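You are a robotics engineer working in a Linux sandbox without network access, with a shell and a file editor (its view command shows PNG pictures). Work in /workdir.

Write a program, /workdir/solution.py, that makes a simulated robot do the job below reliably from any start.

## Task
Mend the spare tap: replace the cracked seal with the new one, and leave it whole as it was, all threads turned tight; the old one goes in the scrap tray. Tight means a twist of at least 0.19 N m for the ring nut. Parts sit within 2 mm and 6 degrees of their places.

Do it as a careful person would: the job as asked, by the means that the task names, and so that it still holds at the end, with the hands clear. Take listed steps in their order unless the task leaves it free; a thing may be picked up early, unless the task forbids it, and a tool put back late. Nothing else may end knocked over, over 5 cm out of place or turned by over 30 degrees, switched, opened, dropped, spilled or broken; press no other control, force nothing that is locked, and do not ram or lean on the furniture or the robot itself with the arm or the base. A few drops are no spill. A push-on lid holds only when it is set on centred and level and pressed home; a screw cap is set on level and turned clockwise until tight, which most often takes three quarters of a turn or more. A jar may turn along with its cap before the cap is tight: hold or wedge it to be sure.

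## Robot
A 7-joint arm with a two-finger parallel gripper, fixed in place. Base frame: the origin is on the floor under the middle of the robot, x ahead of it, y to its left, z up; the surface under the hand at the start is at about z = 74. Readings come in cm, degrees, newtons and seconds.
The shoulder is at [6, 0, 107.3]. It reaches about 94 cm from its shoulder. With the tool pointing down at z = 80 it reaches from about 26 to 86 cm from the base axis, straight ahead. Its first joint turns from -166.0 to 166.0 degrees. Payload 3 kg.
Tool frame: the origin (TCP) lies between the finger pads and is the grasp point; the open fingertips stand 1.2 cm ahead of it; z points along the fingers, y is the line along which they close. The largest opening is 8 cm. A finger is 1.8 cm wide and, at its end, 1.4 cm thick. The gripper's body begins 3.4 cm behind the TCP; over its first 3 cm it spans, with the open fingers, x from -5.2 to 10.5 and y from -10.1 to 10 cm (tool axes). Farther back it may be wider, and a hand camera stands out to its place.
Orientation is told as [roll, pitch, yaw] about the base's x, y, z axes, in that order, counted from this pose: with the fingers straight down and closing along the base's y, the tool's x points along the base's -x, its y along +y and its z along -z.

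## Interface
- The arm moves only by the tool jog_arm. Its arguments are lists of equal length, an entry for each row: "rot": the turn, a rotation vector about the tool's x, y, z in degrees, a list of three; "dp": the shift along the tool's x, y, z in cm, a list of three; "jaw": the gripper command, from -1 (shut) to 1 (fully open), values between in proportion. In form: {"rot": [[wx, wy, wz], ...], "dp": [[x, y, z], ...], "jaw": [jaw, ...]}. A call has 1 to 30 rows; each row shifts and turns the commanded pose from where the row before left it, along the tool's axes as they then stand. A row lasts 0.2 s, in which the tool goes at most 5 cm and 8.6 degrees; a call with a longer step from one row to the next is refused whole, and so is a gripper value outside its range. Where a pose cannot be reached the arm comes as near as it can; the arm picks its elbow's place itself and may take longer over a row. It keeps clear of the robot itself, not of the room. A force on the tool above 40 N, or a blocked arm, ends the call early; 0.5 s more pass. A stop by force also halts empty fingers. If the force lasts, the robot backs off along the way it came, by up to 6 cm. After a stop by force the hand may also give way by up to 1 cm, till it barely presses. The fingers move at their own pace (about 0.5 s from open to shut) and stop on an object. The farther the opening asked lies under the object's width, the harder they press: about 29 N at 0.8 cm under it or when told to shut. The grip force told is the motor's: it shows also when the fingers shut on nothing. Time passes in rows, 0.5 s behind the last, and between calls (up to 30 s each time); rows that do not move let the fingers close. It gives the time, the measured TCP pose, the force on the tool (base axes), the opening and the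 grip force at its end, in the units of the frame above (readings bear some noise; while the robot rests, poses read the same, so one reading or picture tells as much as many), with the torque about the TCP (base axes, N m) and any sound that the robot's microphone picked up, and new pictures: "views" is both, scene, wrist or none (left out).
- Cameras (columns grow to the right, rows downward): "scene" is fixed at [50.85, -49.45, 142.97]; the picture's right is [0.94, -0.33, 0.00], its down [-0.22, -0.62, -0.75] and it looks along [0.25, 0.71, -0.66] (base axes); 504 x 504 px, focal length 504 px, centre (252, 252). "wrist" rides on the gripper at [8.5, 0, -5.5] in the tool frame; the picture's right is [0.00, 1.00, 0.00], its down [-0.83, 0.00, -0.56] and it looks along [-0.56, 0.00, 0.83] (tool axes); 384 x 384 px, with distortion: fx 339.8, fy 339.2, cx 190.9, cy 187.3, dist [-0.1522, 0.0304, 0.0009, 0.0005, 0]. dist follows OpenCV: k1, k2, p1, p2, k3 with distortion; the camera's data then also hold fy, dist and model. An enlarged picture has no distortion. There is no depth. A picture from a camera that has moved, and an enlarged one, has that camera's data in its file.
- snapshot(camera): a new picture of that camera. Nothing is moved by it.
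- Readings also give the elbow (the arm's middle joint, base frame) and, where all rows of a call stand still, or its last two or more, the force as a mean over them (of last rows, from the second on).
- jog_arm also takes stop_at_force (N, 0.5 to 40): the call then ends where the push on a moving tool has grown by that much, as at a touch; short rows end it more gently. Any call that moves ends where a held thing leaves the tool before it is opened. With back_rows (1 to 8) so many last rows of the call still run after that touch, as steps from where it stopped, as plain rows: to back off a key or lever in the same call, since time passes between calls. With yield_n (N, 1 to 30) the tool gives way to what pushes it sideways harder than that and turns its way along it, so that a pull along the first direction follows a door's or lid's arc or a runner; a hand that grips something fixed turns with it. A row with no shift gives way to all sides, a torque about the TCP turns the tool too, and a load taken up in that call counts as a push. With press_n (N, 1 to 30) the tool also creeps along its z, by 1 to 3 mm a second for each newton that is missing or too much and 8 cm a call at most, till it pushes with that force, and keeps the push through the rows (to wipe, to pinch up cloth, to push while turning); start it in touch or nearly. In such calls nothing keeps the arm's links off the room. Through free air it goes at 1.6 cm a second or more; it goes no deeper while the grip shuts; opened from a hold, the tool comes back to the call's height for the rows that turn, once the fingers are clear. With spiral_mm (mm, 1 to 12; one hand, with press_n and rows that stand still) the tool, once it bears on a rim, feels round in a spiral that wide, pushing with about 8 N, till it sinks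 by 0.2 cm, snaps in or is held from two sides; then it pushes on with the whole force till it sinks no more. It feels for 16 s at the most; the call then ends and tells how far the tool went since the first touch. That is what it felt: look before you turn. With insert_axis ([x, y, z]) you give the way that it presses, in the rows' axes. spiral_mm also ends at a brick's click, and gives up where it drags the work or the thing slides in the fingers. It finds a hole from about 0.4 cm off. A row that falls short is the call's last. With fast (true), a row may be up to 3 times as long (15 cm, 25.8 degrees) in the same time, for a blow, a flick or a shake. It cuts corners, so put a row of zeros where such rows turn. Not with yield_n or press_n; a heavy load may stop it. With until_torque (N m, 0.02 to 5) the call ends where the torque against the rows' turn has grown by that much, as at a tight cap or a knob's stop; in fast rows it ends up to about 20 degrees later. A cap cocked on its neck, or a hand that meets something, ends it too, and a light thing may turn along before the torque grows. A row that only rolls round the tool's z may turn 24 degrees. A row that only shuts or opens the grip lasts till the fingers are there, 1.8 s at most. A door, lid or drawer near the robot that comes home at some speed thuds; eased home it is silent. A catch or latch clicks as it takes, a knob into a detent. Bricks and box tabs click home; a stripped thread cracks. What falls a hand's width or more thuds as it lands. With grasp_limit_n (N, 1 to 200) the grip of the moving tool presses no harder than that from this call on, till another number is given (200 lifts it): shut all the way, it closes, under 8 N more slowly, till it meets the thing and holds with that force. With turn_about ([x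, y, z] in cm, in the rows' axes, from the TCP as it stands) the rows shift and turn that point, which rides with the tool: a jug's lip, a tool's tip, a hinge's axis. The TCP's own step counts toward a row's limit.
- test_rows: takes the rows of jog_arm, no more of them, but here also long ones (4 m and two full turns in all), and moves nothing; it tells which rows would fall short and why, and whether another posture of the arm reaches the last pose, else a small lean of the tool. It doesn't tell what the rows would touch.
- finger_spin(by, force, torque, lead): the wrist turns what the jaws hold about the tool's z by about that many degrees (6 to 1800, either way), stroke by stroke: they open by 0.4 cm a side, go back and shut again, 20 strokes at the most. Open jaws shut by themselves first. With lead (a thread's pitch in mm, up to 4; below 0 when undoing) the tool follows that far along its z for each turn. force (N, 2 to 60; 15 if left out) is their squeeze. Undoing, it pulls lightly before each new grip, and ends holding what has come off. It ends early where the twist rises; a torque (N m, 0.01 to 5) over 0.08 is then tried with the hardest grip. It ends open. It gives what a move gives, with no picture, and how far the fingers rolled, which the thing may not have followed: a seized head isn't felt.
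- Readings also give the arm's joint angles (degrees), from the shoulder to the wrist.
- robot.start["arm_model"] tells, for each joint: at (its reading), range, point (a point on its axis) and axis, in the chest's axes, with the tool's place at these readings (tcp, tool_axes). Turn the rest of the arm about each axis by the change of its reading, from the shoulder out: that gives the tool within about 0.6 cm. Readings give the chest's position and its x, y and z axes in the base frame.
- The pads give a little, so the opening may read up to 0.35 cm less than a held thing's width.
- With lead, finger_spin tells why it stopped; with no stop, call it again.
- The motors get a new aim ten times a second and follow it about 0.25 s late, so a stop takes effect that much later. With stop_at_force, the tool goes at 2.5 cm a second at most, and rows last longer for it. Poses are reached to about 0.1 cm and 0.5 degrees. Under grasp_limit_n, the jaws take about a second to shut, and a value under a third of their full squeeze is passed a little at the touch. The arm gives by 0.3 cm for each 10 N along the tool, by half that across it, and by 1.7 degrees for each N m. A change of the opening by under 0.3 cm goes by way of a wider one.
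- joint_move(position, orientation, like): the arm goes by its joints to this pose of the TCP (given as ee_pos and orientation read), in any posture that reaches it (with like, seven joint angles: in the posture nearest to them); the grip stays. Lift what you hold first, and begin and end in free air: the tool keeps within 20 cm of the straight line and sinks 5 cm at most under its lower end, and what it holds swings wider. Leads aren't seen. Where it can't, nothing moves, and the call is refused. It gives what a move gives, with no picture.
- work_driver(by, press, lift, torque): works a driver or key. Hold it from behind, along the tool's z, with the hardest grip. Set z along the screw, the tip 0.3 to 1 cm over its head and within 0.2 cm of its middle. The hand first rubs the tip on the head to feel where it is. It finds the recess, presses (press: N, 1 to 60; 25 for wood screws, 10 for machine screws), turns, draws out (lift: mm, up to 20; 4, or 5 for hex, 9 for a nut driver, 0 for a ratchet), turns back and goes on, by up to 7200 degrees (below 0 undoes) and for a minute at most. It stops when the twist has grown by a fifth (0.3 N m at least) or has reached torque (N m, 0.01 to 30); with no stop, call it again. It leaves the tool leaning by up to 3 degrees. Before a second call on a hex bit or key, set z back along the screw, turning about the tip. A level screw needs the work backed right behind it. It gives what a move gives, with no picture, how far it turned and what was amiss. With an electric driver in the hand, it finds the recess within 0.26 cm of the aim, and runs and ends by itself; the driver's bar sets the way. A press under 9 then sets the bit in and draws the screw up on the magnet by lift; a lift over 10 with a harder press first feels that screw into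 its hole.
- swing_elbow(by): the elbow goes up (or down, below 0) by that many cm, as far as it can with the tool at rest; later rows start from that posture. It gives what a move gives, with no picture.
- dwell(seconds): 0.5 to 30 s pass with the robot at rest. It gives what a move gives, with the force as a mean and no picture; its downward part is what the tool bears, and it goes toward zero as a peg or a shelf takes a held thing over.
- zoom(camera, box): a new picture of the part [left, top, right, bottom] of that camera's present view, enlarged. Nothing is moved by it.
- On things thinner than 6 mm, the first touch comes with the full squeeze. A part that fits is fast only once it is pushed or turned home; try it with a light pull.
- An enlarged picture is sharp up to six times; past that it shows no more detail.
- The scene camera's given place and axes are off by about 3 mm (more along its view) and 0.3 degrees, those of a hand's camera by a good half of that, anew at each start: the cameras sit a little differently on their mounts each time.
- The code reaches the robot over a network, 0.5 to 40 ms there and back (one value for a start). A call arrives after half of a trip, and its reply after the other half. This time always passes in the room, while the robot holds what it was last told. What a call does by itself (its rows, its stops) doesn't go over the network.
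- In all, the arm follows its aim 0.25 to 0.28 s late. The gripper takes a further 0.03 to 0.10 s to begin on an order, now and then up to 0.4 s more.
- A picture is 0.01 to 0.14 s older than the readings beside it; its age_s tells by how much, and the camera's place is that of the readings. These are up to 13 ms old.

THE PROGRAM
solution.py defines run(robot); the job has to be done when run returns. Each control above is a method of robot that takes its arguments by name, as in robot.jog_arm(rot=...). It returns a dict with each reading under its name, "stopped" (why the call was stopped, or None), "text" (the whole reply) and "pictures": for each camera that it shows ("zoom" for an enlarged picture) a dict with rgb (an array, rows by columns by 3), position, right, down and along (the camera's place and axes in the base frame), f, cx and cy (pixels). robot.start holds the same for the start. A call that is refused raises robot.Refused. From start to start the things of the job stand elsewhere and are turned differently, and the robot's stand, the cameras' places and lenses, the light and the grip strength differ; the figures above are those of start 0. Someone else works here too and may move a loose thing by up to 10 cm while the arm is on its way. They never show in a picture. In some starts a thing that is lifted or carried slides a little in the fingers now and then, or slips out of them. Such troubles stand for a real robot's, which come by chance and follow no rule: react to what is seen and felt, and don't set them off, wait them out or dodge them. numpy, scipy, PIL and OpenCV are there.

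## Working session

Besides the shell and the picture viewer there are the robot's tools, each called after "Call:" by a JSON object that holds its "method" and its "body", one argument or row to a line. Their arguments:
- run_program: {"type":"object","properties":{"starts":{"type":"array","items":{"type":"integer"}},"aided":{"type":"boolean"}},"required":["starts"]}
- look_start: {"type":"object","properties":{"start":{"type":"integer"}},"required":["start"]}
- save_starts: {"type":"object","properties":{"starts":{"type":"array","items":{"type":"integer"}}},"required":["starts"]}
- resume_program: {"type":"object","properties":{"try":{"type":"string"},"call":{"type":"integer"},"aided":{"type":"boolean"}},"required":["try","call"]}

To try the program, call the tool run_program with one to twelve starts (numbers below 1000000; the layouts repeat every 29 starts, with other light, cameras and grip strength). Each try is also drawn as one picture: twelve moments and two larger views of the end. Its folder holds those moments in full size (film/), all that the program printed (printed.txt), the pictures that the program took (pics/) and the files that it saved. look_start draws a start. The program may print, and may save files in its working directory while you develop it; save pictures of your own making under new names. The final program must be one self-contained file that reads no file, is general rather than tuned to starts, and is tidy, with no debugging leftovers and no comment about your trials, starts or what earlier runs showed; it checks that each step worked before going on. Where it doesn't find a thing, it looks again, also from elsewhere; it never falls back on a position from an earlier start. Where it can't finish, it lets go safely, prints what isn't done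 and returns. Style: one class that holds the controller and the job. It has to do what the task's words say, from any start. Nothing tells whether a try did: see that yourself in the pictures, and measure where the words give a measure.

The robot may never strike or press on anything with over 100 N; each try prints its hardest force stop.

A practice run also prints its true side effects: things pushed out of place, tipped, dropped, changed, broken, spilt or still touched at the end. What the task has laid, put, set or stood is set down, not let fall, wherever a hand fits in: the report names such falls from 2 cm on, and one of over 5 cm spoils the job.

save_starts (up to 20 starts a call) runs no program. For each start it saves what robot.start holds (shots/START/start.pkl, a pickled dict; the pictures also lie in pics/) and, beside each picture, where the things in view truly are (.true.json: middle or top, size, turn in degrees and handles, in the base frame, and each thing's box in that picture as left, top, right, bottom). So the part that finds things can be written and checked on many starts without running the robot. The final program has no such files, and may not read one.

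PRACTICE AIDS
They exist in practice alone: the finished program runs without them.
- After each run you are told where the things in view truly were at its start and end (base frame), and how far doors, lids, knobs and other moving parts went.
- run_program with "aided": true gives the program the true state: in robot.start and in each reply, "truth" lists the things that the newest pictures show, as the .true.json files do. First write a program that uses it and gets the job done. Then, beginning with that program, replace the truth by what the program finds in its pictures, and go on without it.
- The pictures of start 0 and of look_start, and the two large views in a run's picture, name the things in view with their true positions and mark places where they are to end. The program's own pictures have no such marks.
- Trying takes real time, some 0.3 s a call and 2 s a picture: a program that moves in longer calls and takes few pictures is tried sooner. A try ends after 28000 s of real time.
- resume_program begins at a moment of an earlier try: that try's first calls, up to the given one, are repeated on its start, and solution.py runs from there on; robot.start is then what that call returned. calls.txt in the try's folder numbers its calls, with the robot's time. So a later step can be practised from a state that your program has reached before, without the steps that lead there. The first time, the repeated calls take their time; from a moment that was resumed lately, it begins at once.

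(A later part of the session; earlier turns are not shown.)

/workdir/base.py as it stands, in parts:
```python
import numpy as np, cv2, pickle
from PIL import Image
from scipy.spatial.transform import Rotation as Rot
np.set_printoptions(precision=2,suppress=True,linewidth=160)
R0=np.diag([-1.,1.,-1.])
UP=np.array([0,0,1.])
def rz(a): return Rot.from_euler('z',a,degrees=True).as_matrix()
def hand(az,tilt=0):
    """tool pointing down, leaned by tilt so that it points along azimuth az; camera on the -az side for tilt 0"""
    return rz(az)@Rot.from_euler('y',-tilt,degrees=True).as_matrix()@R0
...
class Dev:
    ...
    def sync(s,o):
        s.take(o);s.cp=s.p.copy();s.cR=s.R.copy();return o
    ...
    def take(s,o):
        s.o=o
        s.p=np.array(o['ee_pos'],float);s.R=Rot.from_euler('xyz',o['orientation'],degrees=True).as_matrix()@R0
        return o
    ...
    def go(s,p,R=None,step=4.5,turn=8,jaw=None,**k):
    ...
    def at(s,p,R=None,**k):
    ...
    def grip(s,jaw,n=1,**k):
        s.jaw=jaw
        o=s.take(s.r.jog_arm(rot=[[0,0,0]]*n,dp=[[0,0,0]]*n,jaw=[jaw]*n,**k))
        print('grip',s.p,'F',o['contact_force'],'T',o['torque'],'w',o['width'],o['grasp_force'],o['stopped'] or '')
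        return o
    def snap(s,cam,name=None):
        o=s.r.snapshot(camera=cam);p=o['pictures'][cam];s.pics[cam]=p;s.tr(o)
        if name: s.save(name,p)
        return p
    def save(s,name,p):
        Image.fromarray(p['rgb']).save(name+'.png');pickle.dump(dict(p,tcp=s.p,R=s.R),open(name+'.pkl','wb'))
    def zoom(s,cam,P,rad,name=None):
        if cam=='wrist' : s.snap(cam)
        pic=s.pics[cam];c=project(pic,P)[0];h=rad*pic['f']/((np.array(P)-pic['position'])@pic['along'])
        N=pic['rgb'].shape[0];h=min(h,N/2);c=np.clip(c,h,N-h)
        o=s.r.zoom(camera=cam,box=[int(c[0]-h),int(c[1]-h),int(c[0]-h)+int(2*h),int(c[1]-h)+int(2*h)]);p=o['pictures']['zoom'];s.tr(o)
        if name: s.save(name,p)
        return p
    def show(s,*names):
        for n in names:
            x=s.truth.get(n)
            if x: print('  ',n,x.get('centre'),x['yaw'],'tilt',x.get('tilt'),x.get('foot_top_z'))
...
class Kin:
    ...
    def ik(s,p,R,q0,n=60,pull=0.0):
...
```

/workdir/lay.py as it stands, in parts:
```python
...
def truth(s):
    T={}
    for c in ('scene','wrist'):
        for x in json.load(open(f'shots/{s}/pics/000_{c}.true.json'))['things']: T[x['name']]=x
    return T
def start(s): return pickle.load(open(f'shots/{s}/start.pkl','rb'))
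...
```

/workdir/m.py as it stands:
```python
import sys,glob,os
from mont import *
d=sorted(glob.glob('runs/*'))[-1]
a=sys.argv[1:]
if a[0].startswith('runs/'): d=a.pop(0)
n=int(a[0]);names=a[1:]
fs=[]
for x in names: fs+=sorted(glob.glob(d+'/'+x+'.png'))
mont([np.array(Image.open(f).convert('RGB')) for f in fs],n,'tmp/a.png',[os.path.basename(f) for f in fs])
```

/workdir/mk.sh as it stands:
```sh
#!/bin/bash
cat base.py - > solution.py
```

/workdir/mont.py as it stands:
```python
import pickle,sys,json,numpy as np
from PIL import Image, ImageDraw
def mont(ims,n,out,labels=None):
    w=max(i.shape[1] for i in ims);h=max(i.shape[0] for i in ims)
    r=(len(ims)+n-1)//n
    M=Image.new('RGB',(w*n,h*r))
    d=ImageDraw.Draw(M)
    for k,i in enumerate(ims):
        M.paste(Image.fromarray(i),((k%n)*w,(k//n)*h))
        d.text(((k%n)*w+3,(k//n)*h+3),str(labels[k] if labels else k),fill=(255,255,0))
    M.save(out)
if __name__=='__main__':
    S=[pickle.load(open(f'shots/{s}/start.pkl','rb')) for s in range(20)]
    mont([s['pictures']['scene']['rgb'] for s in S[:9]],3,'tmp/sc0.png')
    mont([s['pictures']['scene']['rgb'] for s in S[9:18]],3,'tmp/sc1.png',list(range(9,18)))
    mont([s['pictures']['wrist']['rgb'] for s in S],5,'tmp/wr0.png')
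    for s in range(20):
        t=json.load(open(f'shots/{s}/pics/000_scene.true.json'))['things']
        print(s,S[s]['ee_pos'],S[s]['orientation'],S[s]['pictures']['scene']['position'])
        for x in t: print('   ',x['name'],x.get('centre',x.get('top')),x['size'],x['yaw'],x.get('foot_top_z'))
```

View /workdir/tmp/a.png

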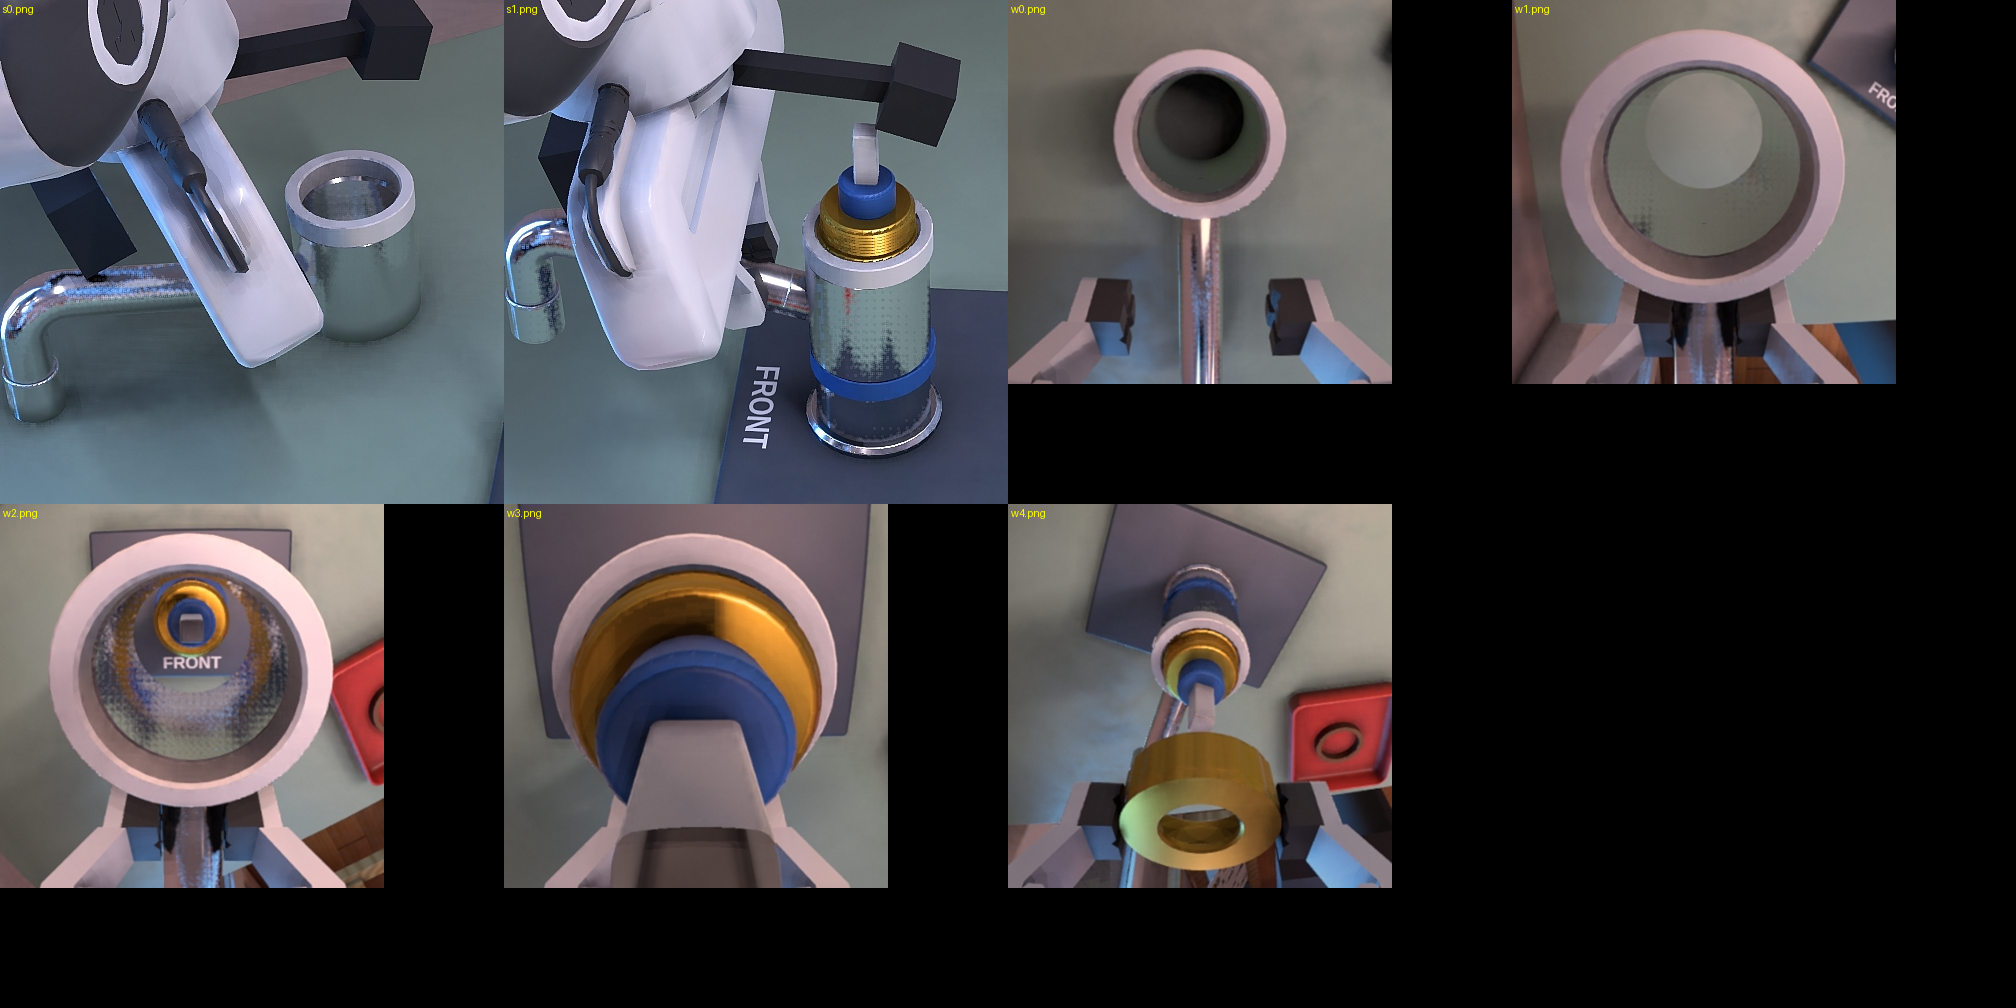

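```bash
cd /workdir
./mk.sh <<'E'
import pickle
def run(robot):
    s=Dev(robot);s.snap('scene')
    A=np.array([66.08,26.8,0]);Z=lambda z:A+UP*z
    s.go(s.p-UP*.1)
    tot=0
    for i in range(14):
        n=10
        o=s.take(robot.jog_arm(rot=[[0,0,24]]*n,dp=[[0,0,0.01]]*n,jaw=[-1]*n,until_torque=0.12))
        print(i,o['time_s'],s.p,o['contact_force'],o['torque'],o['joint angles'],o['stopped'])
        s.snap('scene');s.show('ring nut')
        if o['stopped']: break
        o=s.take(robot.jog_arm(rot=[[0,0,0]]+[[0,0,-24]]*n,dp=[[0,0,0]]*(n+1),jaw=[0.45]*(n+1)))
        s.grip(-1,grasp_limit_n=15)
    s.sync(o);s.grip(-1,grasp_limit_n=200)
    for i in range(12):
        o=s.take(robot.jog_arm(rot=[[0,0,3],[0,0,0],[0,0,0],[0,0,0]],dp=[[0,0,0]]*4,jaw=[-1]*4))
        s.snap('scene');print(o['orientation'],o['torque'],o['mean force'],[s.truth[k]['yaw'] for k in ('ring nut','tap body','tap spout')],s.truth['ring nut']['foot_top_z'],o.get('sound'))
    print(o['text'])
E
```

```text
(no output)
```

Call:
{"method": "resume_program", "body": {
  "try": "runs/014_start1",
  "call": 260,
  "aided": true
}}

```text
start 1: the program ran to its end; ended at 395 s after 61 calls; force stops 0; side effects: mt nut is still touched; picture: runs/015_start1/film.png
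truly, at the start (base frame, cm): tap body middle [66.1, 26.8, 82.2], turned -121.0 degrees; new seal middle [68.5, 3.3, 74.5], turned 135.0 degrees; tap spout middle [60.8, 30.0, 82.7], turned -121.0 degrees; glide ring middle [66.0, 26.8, 85.0], turned -121.0 degrees; cover ring middle [66.1, 26.8, 87.9], turned -121.0 degrees; tap lever middle [63.7, 28.2, 90.0], turned -121.0 degrees; ring nut middle [66.1, 26.8, 86.4], turned -121.0 degrees; cracked seal middle [66.1, 26.8, 79.0], turned -121.0 degrees; scrap top [48.4, 15.0, 74.4], turned 179.0 degrees; soap bottle middle [55.0, -29.0, 79.4], turned -90.0 degrees
truly, at the end (base frame, cm): tap body middle [66.0, 26.8, 82.2], turned -121.0 degrees; new seal middle [66.1, 26.8, 79.0], turned 150.0 degrees; tap spout middle [60.8, 30.0, 82.7], turned -122.0 degrees; glide ring middle [66.0, 26.7, 85.0], turned -124.0 degrees; tap lever middle [63.7, -10.7, 75.4], turned -120.0 degrees; ring nut middle [66.0, 26.8, 86.4], turned 32.0 degrees; cracked seal middle [48.2, 15.0, 74.9], turned -122.0 degrees; scrap top [48.6, 14.9, 74.4], turned 179.0 degrees; scrap tray middle [48.6, 14.9, 75.2], turned 179.0 degrees; leaflet middle [91.4, 23.5, 87.3], turned -91.0 degrees
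74 87.22] [0.1, -1.7, -0.1] [0.0, 0.01, 0.0] [67.5, 47.3, -51.2, 99.8, 44.3, 55.3, 68.2] None
   ring nut [66.1, 26.8, 86.6] 160.0 tilt 0 [85.7, 87.4]
grip [66.13 26.79 87.24] F [-0.1, -0.4, 0.3] T [0.02, 0.0, 0.0] w 4.6 12.8 
7 370.2 [66.04 26.86 87.13] [-5.9, -1.2, 0.6] [0.04, -0.05, 0.04] [67.6, 47.7, -51.3, 99.6, 44.4, 55.6, 68.5] None
   ring nut [66.1, 26.8, 86.5] -81.0 tilt 0 [85.6, 87.3]
grip [66.1  26.79 87.1 ] F [-0.4, -0.3, 0.2] T [-0.02, 0.0, 0.0] w 4.67 12.9 
8 377.7 [66.05 26.81 87.06] [-0.3, 0.1, 1.1] [-0.02, 0.01, -0.15] [66.7, 46.9, -50.1, 99.8, 43.1, 54.8, 61.4] stopped in row 10: the torque grew by the amount asked; the commanded pose is now the measured one
   ring nut [66.1, 26.8, 86.4] 44.0 tilt 0 [85.5, 87.2]
grip [66.05 26.81 87.06] F [-0.2, 0.0, 3.1] T [0.0, 0.01, -0.03] w 4.63 31.5 
[-0.1, 0.0, -64.6] [0.0, 0.01, 0.29] [0.12, -0.58, 2.61] [41.0, -121.0, -122.0] [85.5, 87.2] None
[-0.1, 0.0, -67.4] [-0.03, 0.0, 0.31] [-0.25, -0.69, 2.84] [38.0, -121.0, -122.0] [85.5, 87.2] None
[-0.1, 0.0, -70.6] [-0.05, 0.01, 0.34] [-0.59, -0.77, 2.64] [35.0, -121.0, -122.0] [85.5, 87.2] None
[-0.1, 0.0, -73.7] [-0.01, 0.02, 0.32] [0.01, -0.38, 0.23] [32.0, -121.0, -122.0] [85.5, 87.2] None
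[0.0, 0.0, -76.0] [0.02, -0.11, 0.57] [-0.09, -0.03, 0.04] [32.0, -121.0, -122.0] [85.5, 87.2] None
[0.0, 0.0, -79.3] [0.0, 0.09, 0.46] [-0.07, 0.1, 0.03] [32.0, -121.0, -122.0] [85.5, 87.2] None
[0.0, 0.0, -82.6] [-0.01, 0.01, 0.41] [0.04, 0.61, 0.09] [32.0, -121.0, -122.0] [85.5, 87.2] None
[0.0, 0.0, -86.0] [-0.01, -0.01, 0.15] [-0.99, -0.28, -0.07] [32.0, -121.0, -122.0] [85.5, 87.2] None
[0.0, 0.0, -88.9] [-0.01, 0.02, 0.17] [1.77, 1.71, 0.06] [32.0, -121.0, -122.0] [85.5, 87.2] None
[0.0, 0.0, -91.5] [-0.04, 0.02, 0.23] [0.01, -0.73, 0.46] [32.0, -121.0, -122.0] [85.5, 87.2] None
[0.0, 0.0, -93.9] [0.06, -0.06, 0.63] [0.02, -0.09, 0.3] [32.0, -121.0, -122.0] [85.5, 87.2] None
[0.0, 0.0, -97.0] [-0.03, 0.02, 0.65] [-1.33, -0.67, 2.15] [32.0, -121.0, -122.0] [85.5, 87.2] None
time_s: 394.7
ee_pos: [66.05, 26.77, 87.06]
orientation: [0.0, 0.0, -97.0]
contact_force: [-0.4, -1.3, 2.0]
mean force: [-1.33, -0.67, 2.15]
torque: [-0.03, 0.02, 0.65]
width: 4.62
grasp_force: 31.4
joint angles: [70.0, 50.2, -54.9, 99.4, 48.3, 57.3, 93.4]
elbow: [21.88, 23.5, 123.84]
joints allow a turn about the tool's z of: [30.0, -360.0]
chest position: [-0.01, 0.03, 107.28]
chest axes: [[1.0, 0.0, 0.0001], [0.0, 1.0, 0.0], [-0.0001, 0.0, 1.0]]
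stops so far: 2, the hardest at 40 N
```

```bash
cd /workdir; d=$(ls -d runs/* | tail -1); tail -1 $d/calls.txt; head -24 $d/printed.txt | cut -c1-200
```

```text
321 394.7 s snapshot
go [66.12 26.79 87.89] err [0.  0.  0.1] [0. 0. 0.] F [0.8, 0.2, 0.1] T [-0.03, -0.01, -0.04] w 4.69 19.1 
0 321.5 [66.05 26.84 87.9 ] [-3.6, -0.7, 1.5] [-0.02, 0.03, 0.06] [67.0, 46.0, -50.5, 100.0, 42.6, 55.1, 69.3] None
   ring nut [66.1, 26.8, 87.2] 154.0 tilt 0 [86.3, 88.0]
grip [66.15 26.76 87.8 ] F [0.4, -1.0, 0.0] T [0.07, -0.06, 0.0] w 4.65 12.6 
1 328.6 [66.07 26.79 87.72] [-2.6, -1.2, 0.0] [0.02, 0.02, -0.06] [66.9, 46.1, -50.4, 99.9, 42.8, 55.1, 69.3] None
   ring nut [66.1, 26.8, 87.1] -84.0 tilt 0 [86.2, 87.9]
grip [66.12 26.78 87.74] F [-0.4, 0.7, 1.0] T [-0.01, -0.02, -0.03] w 4.65 12.6 
2 335.4 [66.05 26.81 87.65] [-4.0, -0.8, -0.2] [0.06, 0.01, 0.01] [67.5, 46.9, -51.4, 99.7, 43.9, 55.7, 68.7] None
   ring nut [66.1, 26.8, 87.0] 35.0 tilt 0 [86.1, 87.8]
grip [66.13 26.77 87.56] F [0.4, 0.3, 0.4] T [-0.01, 0.02, 0.02] w 4.67 13.0 
3 342.6 [66.01 26.87 87.44] [-3.8, 1.5, 0.8] [-0.03, -0.02, 0.0] [67.5, 47.0, -51.2, 99.7, 44.1, 55.6, 68.8] None
   ring nut [66.1, 26.8, 86.9] 155.0 tilt 0 [86.0, 87.7]
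grip [66.14 26.77 87.58] F [-0.9, 1.1, 0.2] T [-0.01, 0.04, 0.02] w 4.66 13.0 
4 349.5 [66.07 26.76 87.47] [-2.4, -0.7, 0.4] [0.05, 0.06, -0.07] [67.4, 47.0, -51.2, 99.7, 44.0, 55.6, 68.6] None
   ring nut [66.1, 26.8, 86.8] -81.0 tilt 0 [85.9, 87.6]
grip [66.17 26.76 87.41] F [-0.9, 0.2, 0.2] T [-0.01, -0.01, -0.01] w 4.67 12.6 
5 356.5 [66.01 26.88 87.29] [-0.5, 2.6, -0.3] [-0.02, -0.03, -0.04] [66.9, 46.7, -50.4, 99.8, 43.4, 55.0, 68.7] None
   ring nut [66.1, 26.8, 86.7] 39.0 tilt 0 [85.8, 87.5]
grip [66.05 26.81 87.3 ] F [0.2, 0.6, 0.1] T [0.01, 0.01, -0.01] w 4.69 13.1 
6 363.4 [66.05 26.74 87.22] [0.1, -1.7, -0.1] [0.0, 0.01, 0.0] [67.5, 47.3, -51.2, 99.8, 44.3, 55.3, 68.2] None
   ring nut [66.1, 26.8, 86.6] 160.0 tilt 0 [85.7, 87.4]
grip [66.13 26.79 87.24] F [-0.1, -0.4, 0.3] T [0.02, 0.0, 0.0] w 4.6 12.8 
7 370.2 [66.04 26.86 87.13] [-5.9, -1.2, 0.6] [0.04, -0.05, 0.04] [67.6, 47.7, -51.3, 99.6, 44.4, 55.6, 68.5] None
   ring nut [66.1, 26.8, 86.5] -81.0 tilt 0 [85.6, 87.3]
```

```bash
cd /workdir
./mk.sh <<'E'
import pickle
def run(robot):
    s=Dev(robot);s.snap('scene');K=Kin(pickle.load(open('/workdir/shots/1/start.pkl','rb')))
    A=np.array([66.05,26.8,0]);Z=lambda z:A+UP*z
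    s.v=False
    s.grip(1);s.go(Z(100))
    N=np.array([57.9,-20.4,0]);R=hand(90);Q=N+UP*100
    q=K.ik(Q,R,np.radians([-20,20,0,110,0,55,-100]))
    o=s.sync(robot.joint_move(position=Q.tolist(),orientation=Rot.from_matrix(R@R0).as_euler('xyz',degrees=True).tolist(),like=np.degrees(q).tolist()))
    s.at(N+UP*88,R);s.zoom('wrist',N+UP*75,3.5,'w0');s.show('cover ring');N=np.array(s.truth['cover ring']['centre'][:2]+[0])
    s.at(N+UP*75.4,R,jaw=.7,step=2);s.grip(-1,grasp_limit_n=20);s.go(N+UP*95);s.at(Z(95),hand(90));s.zoom('wrist',s.p-UP*.7,3,'w1');s.v=True
    s.at(Z(90.2),step=1);s.go(Z(88),step=.2,stop_at_force=4);s.snap('wrist');s.show('cover ring');s.grip(.7);s.go(Z(97));s.zoom('wrist',Z(89),3.5,'w2');s.show('cover ring')
    s.v=False
    L=np.array([66.05,-12.07,0]);R=hand(-30)
    s.go(L+UP*97,R);s.at(L+UP*88);s.zoom('wrist',L+UP*76,6,'w3');s.show('tap lever')
    s.at(L+UP*75.6,step=2);s.grip(-1,grasp_limit_n=25);s.go(L+UP*95);R=hand(-31);s.at(Z(95),R);s.snap('wrist','w4');s.show('tap lever');s.v=True
    s.at(Z(92.6),step=1);s.go(Z(89.5),step=.2,stop_at_force=5);s.snap('wrist');s.show('tap lever')
    s.go(s.cp-UP*.4,step=.2,stop_at_force=10);s.snap('wrist');s.show('tap lever')
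    s.grip(.7);s.go(Z(100));s.zoom('wrist',Z(91),3.5,'w5');s.show('tap lever','cover ring')
E
```

```text
(no output)
```

Call:
{"method": "resume_program", "body": {
  "try": "runs/015_start1",
  "call": 321,
  "aided": true
}}

```text
start 1: the program ran to its end; ended at 463 s after 64 calls; force stops 2, the hardest at 59 N; side effects: none; picture: runs/016_start1/film.png
truly, at the start (base frame, cm): tap body middle [66.1, 26.8, 82.2], turned -121.0 degrees; new seal middle [68.5, 3.3, 74.5], turned 135.0 degrees; tap spout middle [60.8, 30.0, 82.7], turned -121.0 degrees; glide ring middle [66.0, 26.8, 85.0], turned -121.0 degrees; cover ring middle [66.1, 26.8, 87.9], turned -121.0 degrees; tap lever middle [63.7, 28.2, 90.0], turned -121.0 degrees; ring nut middle [66.1, 26.8, 86.4], turned -121.0 degrees; cracked seal middle [66.1, 26.8, 79.0], turned -121.0 degrees; scrap top [48.4, 15.0, 74.4], turned 179.0 degrees; soap bottle middle [55.0, -29.0, 79.4], turned -90.0 degrees
truly, at the end (base frame, cm): tap body middle [66.0, 26.8, 82.2], turned -121.0 degrees; new seal middle [66.1, 26.8, 79.0], turned 150.0 degrees; tap spout middle [60.8, 30.0, 82.7], turned -122.0 degrees; glide ring middle [66.0, 26.7, 85.0], turned -124.0 degrees; tap lever middle [63.7, 28.2, 90.0], turned -121.0 degrees; ring nut middle [66.0, 26.8, 86.4], turned 32.0 degrees; cracked seal middle [48.2, 15.0, 74.9], turned -122.0 degrees; scrap top [48.6, 14.9, 74.4], turned 179.0 degrees; leaflet middle [91.4, 23.5, 87.3], turned -91.0 degrees; scrap tray middle [48.6, 14.9, 75.2], turned 179.0 degrees
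grip [66.04 26.8  87.05] F [-0.9, -0.2, -0.2] T [0.0, -0.01, -0.03] w 7.97 0.1 
   cover ring [57.9, -20.4, 74.7] -120.0 tilt 0 [74.0, 75.4]
go [ 57.9 -20.4  75.4] err [ 0.77 -0.79  1.6 ] [6.2  0.39 0.08] F [-0.9, -4.7, -2.3] T [0.31, -0.03, 0.04] w 6.8 0.0 stopped in row 1: the force on the tool passed its limit at 
grip [ 58.85 -20.74  77.14] F [0.8, -0.8, 0.6] T [0.02, 0.03, -0.01] w 0.0 0.1 
go [66.05 26.8  90.2 ] err [0.11 0.06 1.43] [0.  0.5 0.1] F [-0.9, -1.0, 3.0] T [-0.04, 0.02, 0.01] w 0.01 0.4 stopped in row 1: the force on the tool passed its limit at 
at [66.05 26.8  90.2 ] [(1.45, 0.5), (1.43, 0.5)] [11.7, 29.5, 13.9, 101.8, -9.3, 49.3, -60.0] [-0.9, -1.0, 3.0]
go [66.05 26.8  88.  ] err [0.1  0.06 3.63] [0.  0.2 0. ] F [-0.4, -0.1, 1.5] T [0.01, 0.03, -0.02] w 0.0 0.4 stopped in row 3: the force on the tool changed by as much a
   cover ring [57.9, -20.4, 74.7] -120.0 tilt 0 [74.0, 75.4]
grip [66.16 26.86 91.63] F [-0.4, 0.8, 0.0] T [0.01, 0.03, -0.02] w 6.81 0.0 
go [66.05 26.8  97.  ] err [-0.04  0.01  0.22] [-0.1  0.   0. ] F [0.7, 0.2, 0.3] T [-0.02, 0.0, 0.03] w 6.81 0.0 
   cover ring [57.9, -20.4, 74.7] -120.0 tilt 0 [74.0, 75.4]
   tap lever [63.7, -10.7, 75.4] -120.0 tilt 0 [74.0, 76.8]
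grip [ 66.02 -12.1   75.61] F [-0.8, -0.1, -0.9] T [0.03, -0.01, -0.01] w 3.92 24.6 
   tap lever [63.8, 28.1, 94.7] -122.0 tilt 0 [93.3, 96.1]
at [66.05 26.8  92.6 ] [(0.13, 0.2), (0.16, 0.3), (0.06, 0.3), (0.08, 0.3)] [23.2, 27.8, 0.9, 101.7, -0.2, 50.5, 55.0] [0.1, 0.1, -1.1]
go [66.05 26.8  89.5 ] err [-0.06  0.02  0.89] [-0.24 -0.21 -0.1 ] F [-1.1, -0.1, 0.4] T [0.0, -0.04, 0.01] w 3.92 24.4 stopped in row 14: the force on the tool changed by as much 
   tap lever [63.7, 28.2, 90.2] -122.0 tilt 0 [88.8, 91.6]
go [65.99 26.82 89.99] err [0.01 0.   0.4 ] [0.02 0.22 0.  ] F [-0.2, -1.4, 6.6] T [-0.06, -0.05, 0.01] w 3.92 25.0 
   tap lever [63.7, 28.2, 90.2] -122.0 tilt 0 [88.8, 91.6]
grip [65.99 26.82 90.39] F [-0.5, 0.5, 0.0] T [0.02, 0.0, 0.0] w 6.83 0.1 
go [ 66.05  26.8  100.  ] err [-0.06  0.01 -0.02] [0.02 0.22 0.  ] F [0.7, -0.1, 1.1] T [-0.01, 0.02, -0.01] w 6.83 0.1 
   tap lever [63.7, 28.2, 90.0] -121.0 tilt 4 [88.3, 91.7]
   cover ring [57.9, -20.4, 74.7] -120.0 tilt 0 [74.0, 75.4]
```

```bash
cd /workdir; d=$(ls -d runs/* | tail -1); tail -1 $d/calls.txt; head -5 $d/printed.txt | cut -c1-200; python3 m.py 3 'w?'
```

```text
385 463.2 s zoom
grip [66.04 26.8  87.05] F [-0.9, -0.2, -0.2] T [0.0, -0.01, -0.03] w 7.97 0.1 
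   cover ring [57.9, -20.4, 74.7] -120.0 tilt 0 [74.0, 75.4]
go [ 57.9 -20.4  75.4] err [ 0.77 -0.79  1.6 ] [6.2  0.39 0.08] F [-0.9, -4.7, -2.3] T [0.31, -0.03, 0.04] w 6.8 0.0 stopped in row 1: the force on the tool passed its limit at 
grip [ 58.85 -20.74  77.14] F [0.8, -0.8, 0.6] T [0.02, 0.03, -0.01] w 0.0 0.1 
go [66.05 26.8  90.2 ] err [0.11 0.06 1.43] [0.  0.5 0.1] F [-0.9, -1.0, 3.0] T [-0.04, 0.02, 0.01] w 0.01 0.4 stopped in row 1: the force on the tool passed its limit at 
```

View /workdir/tmp/a.png

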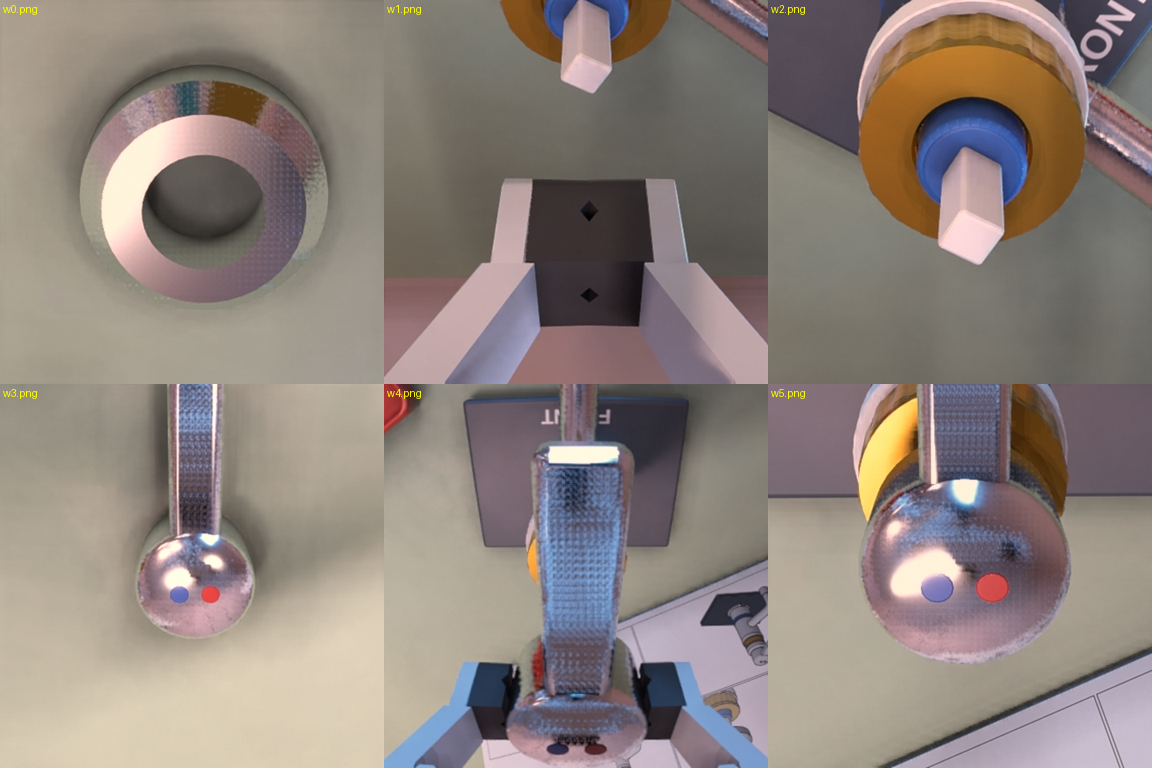

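```bash
cd /workdir
cat > kin.py <<'E'
import numpy as np
from scipy.spatial.transform import Rotation as Rot
def axrot(a,q):
    K=np.array([[0,-a[2],a[1]],[a[2],0,-a[0]],[-a[1],a[0],0]])
    return np.eye(3)+np.sin(q)*K+(1-np.cos(q))*K@K
class Kin:
    def __init__(s,st):
        m=st['arm_model'];s.at=np.radians(m['at']);s.lim=np.radians(m['range']);c=np.array(st['chest position'])
        s.pt=np.array(m['point'])+c;s.ax=np.array(m['axis']);s.ax/=np.linalg.norm(s.ax,axis=1)[:,None]
        s.tcp=np.array(m['tcp'])+c;s.R=Rot.from_matrix(np.array(m['tool_axes']).T).as_matrix()
    def fk(s,q):
        R=np.eye(3);t=np.zeros(3);P=[];A=[]
        for i in range(7):
            P.append(R@s.pt[i]+t);A.append(R@s.ax[i])
            r=axrot(s.ax[i],q[i]-s.at[i]);t=t+R@(s.pt[i]-r@s.pt[i]);R=R@r
        return R@s.tcp+t,R@s.R,np.array(P),np.array(A)
    def ik(s,p,R,q0,n=60):
        q=np.array(q0,float);mid=s.lim.mean(1);half=(s.lim[:,1]-s.lim[:,0])/2
        for i in range(n):
            t,Rt,P,A=s.fk(q);e=np.r_[(p-t)/30,Rot.from_matrix(R@Rt.T).as_rotvec()]
            if i>=25 and np.abs(e).max()<1e-3: return q
            J=np.r_[np.cross(A,t-P).T/30,A.T];Ji=J.T@np.linalg.inv(J@J.T+1e-3*np.eye(6))
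            g=-0.4*((q-mid)/half)**7;g[2]-=0.15*q[2]
            dq=Ji@e+(i<25)*(g-Ji@J@g);dq*=min(1,0.4/np.abs(dq).max())
            q=np.clip(q+dq,s.lim[:,0],s.lim[:,1])
        return None
    def best(s,p,R):
        az=np.degrees(np.arctan2(p[1],p[0]-6));out=[]
        mid=s.lim.mean(1);half=(s.lim[:,1]-s.lim[:,0])/2
        for q5,q7 in ((0,-150),(0,-45),(0,60),(-100,-40),(100,30)):
            q=s.ik(p,R,np.radians([az,25,0,105,q5,55,q7]))
            if q is not None: out.append((np.sum(((q-mid)/half)**8)+0.2*q[2]**2,q))
        return min(out,key=lambda x:x[0])[1] if out else None
E
python3 - <<'E'
s=open('base.py').read()
i=s.index('import numpy as np\nfrom scipy.spatial.transform import Rotation as Rot\ndef axrot')
s=s[:i]+'''    def jm(s,p,R):
        q=s.K.best(np.array(p),R)
        if q is None: print('no ik',p);return None
        t=s.o['time_s']
        try: o=s.sync(s.r.joint_move(position=np.array(p).tolist(),orientation=Rot.from_matrix(R@R0).as_euler('xyz',degrees=True).tolist(),like=np.degrees(q).tolist()))
        except s.r.Refused as e: print('refused',e);return None
        if s.v: print('jm',np.array(p),s.p-p,np.degrees(q).round(),o['joint angles'],round(o['time_s']-t,1),o['stopped'])
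        s.cp=np.array(p,float);s.cR=R
        return o
'''+open('kin.py').read()
open('base.py','w').write(s)
E
./mk.sh <<'E'
import json
def run(robot):
    s=Dev(robot);s.K=Kin(robot.start);s.v=False
    t=s.truth['tap body'];A=np.array(t['centre'][:2]+[0]);ph=t['yaw']-90;Z=lambda z:A+UP*z
    rad=np.degrees(np.arctan2(A[1],A[0]-6));S=np.array([6,0,0.])
    first={k:np.array(v.get('centre',v.get('top'))) for k,v in s.truth.items()}
    def moved(tag,skip=()):
        for k,v in s.truth.items():
            c=np.array(v.get('centre',v.get('top')))
            if k in first and k not in skip and np.abs(c-first[k]).max()>0.5: print('MOVED',tag,k,c-first[k],'t',s.o['time_s']);first[k]=c
    s.go(np.r_[s.p[:2],max(s.p[2],112)])
    for i,(da,dy) in enumerate(((-32,-28),(-5,-3),(25,22))):
        s.jm(S+rz(rad+da)[:,0]*40+UP*124,hand(rad+dy));s.snap('wrist','v%d'%i);moved('survey')
    s.snap('scene','v3');moved('survey')
    json.dump(s.truth,open('truth.json','w'))
    CAM=np.array([8.5,0,-5.5]);AL=np.array([-.5627,0,.8266])
    for i,(dy,tl,d) in enumerate(((0,10,26),(-60,10,15),(100,-20,15),(170,0,15),(40,0,22),(20,25,15))):
        R=hand(rad+dy,tl);p=Z(91.6)-R@(CAM+d*AL)
        o=s.jm(p,R) if i==0 else (s.go(p,R) if s.K.best(p,R) is not None else None)
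        if o is None: print('skip',i);continue
        s.zoom('wrist',Z(91.6),2.6,'c%d'%i);s.save('f%d'%i,s.pics['wrist']);moved('cal')
    def rel(n):
        s.snap('wrist');x=s.truth[n];return (s.R.T@(np.array(x['centre'])-s.p)).round(1).tolist(),x['tilt'],s.o['width']
    R=hand(ph+180)
    s.jm(Z(98),R);s.snap('wrist');moved('lever');s.at(Z(90.4),R,step=2);s.grip(-1,grasp_limit_n=25);log=[rel('tap lever')]
    b=-rz(rad)[:,0]
    for p in (Z(95),Z(95)+20*b,Z(95)):
        o=s.go(p,step=2);log.append(rel('tap lever'))
    print('lever',log)
    if s.o['width']>3: s.at(Z(92.6));s.go(Z(90),step=.3,stop_at_force=5)
    s.grip(1);s.go(Z(100));s.snap('scene');moved('after lever',('tap lever',))
    N=np.array(s.truth['new seal']['centre'][:2]+[0]);R=hand(np.degrees(np.arctan2(N[1],N[0]-6)))
    s.jm(N+UP*100,R);s.snap('wrist','n0');moved('over seal');s.go(N+UP*90);s.snap('wrist','n1');moved('over seal 90')
    if np.hypot(*(N-A)[:2])>24 and np.hypot(*(N-A)[:2])<38:
        N=np.array(s.truth['new seal']['centre'][:2]+[0]);s.go(N+UP*90)
        s.go(N+UP*75.4,step=2,stop_at_force=15);s.grip(-1,grasp_limit_n=12);log=[rel('new seal')]
        for p in (N+UP*95,Z(100),N+UP*95):
            o=s.go(p,step=2);log.append(rel('new seal'))
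        print('seal',log)
    s.snap('scene');moved('end',('tap lever','new seal'))
E
```

```text
(no output)
```

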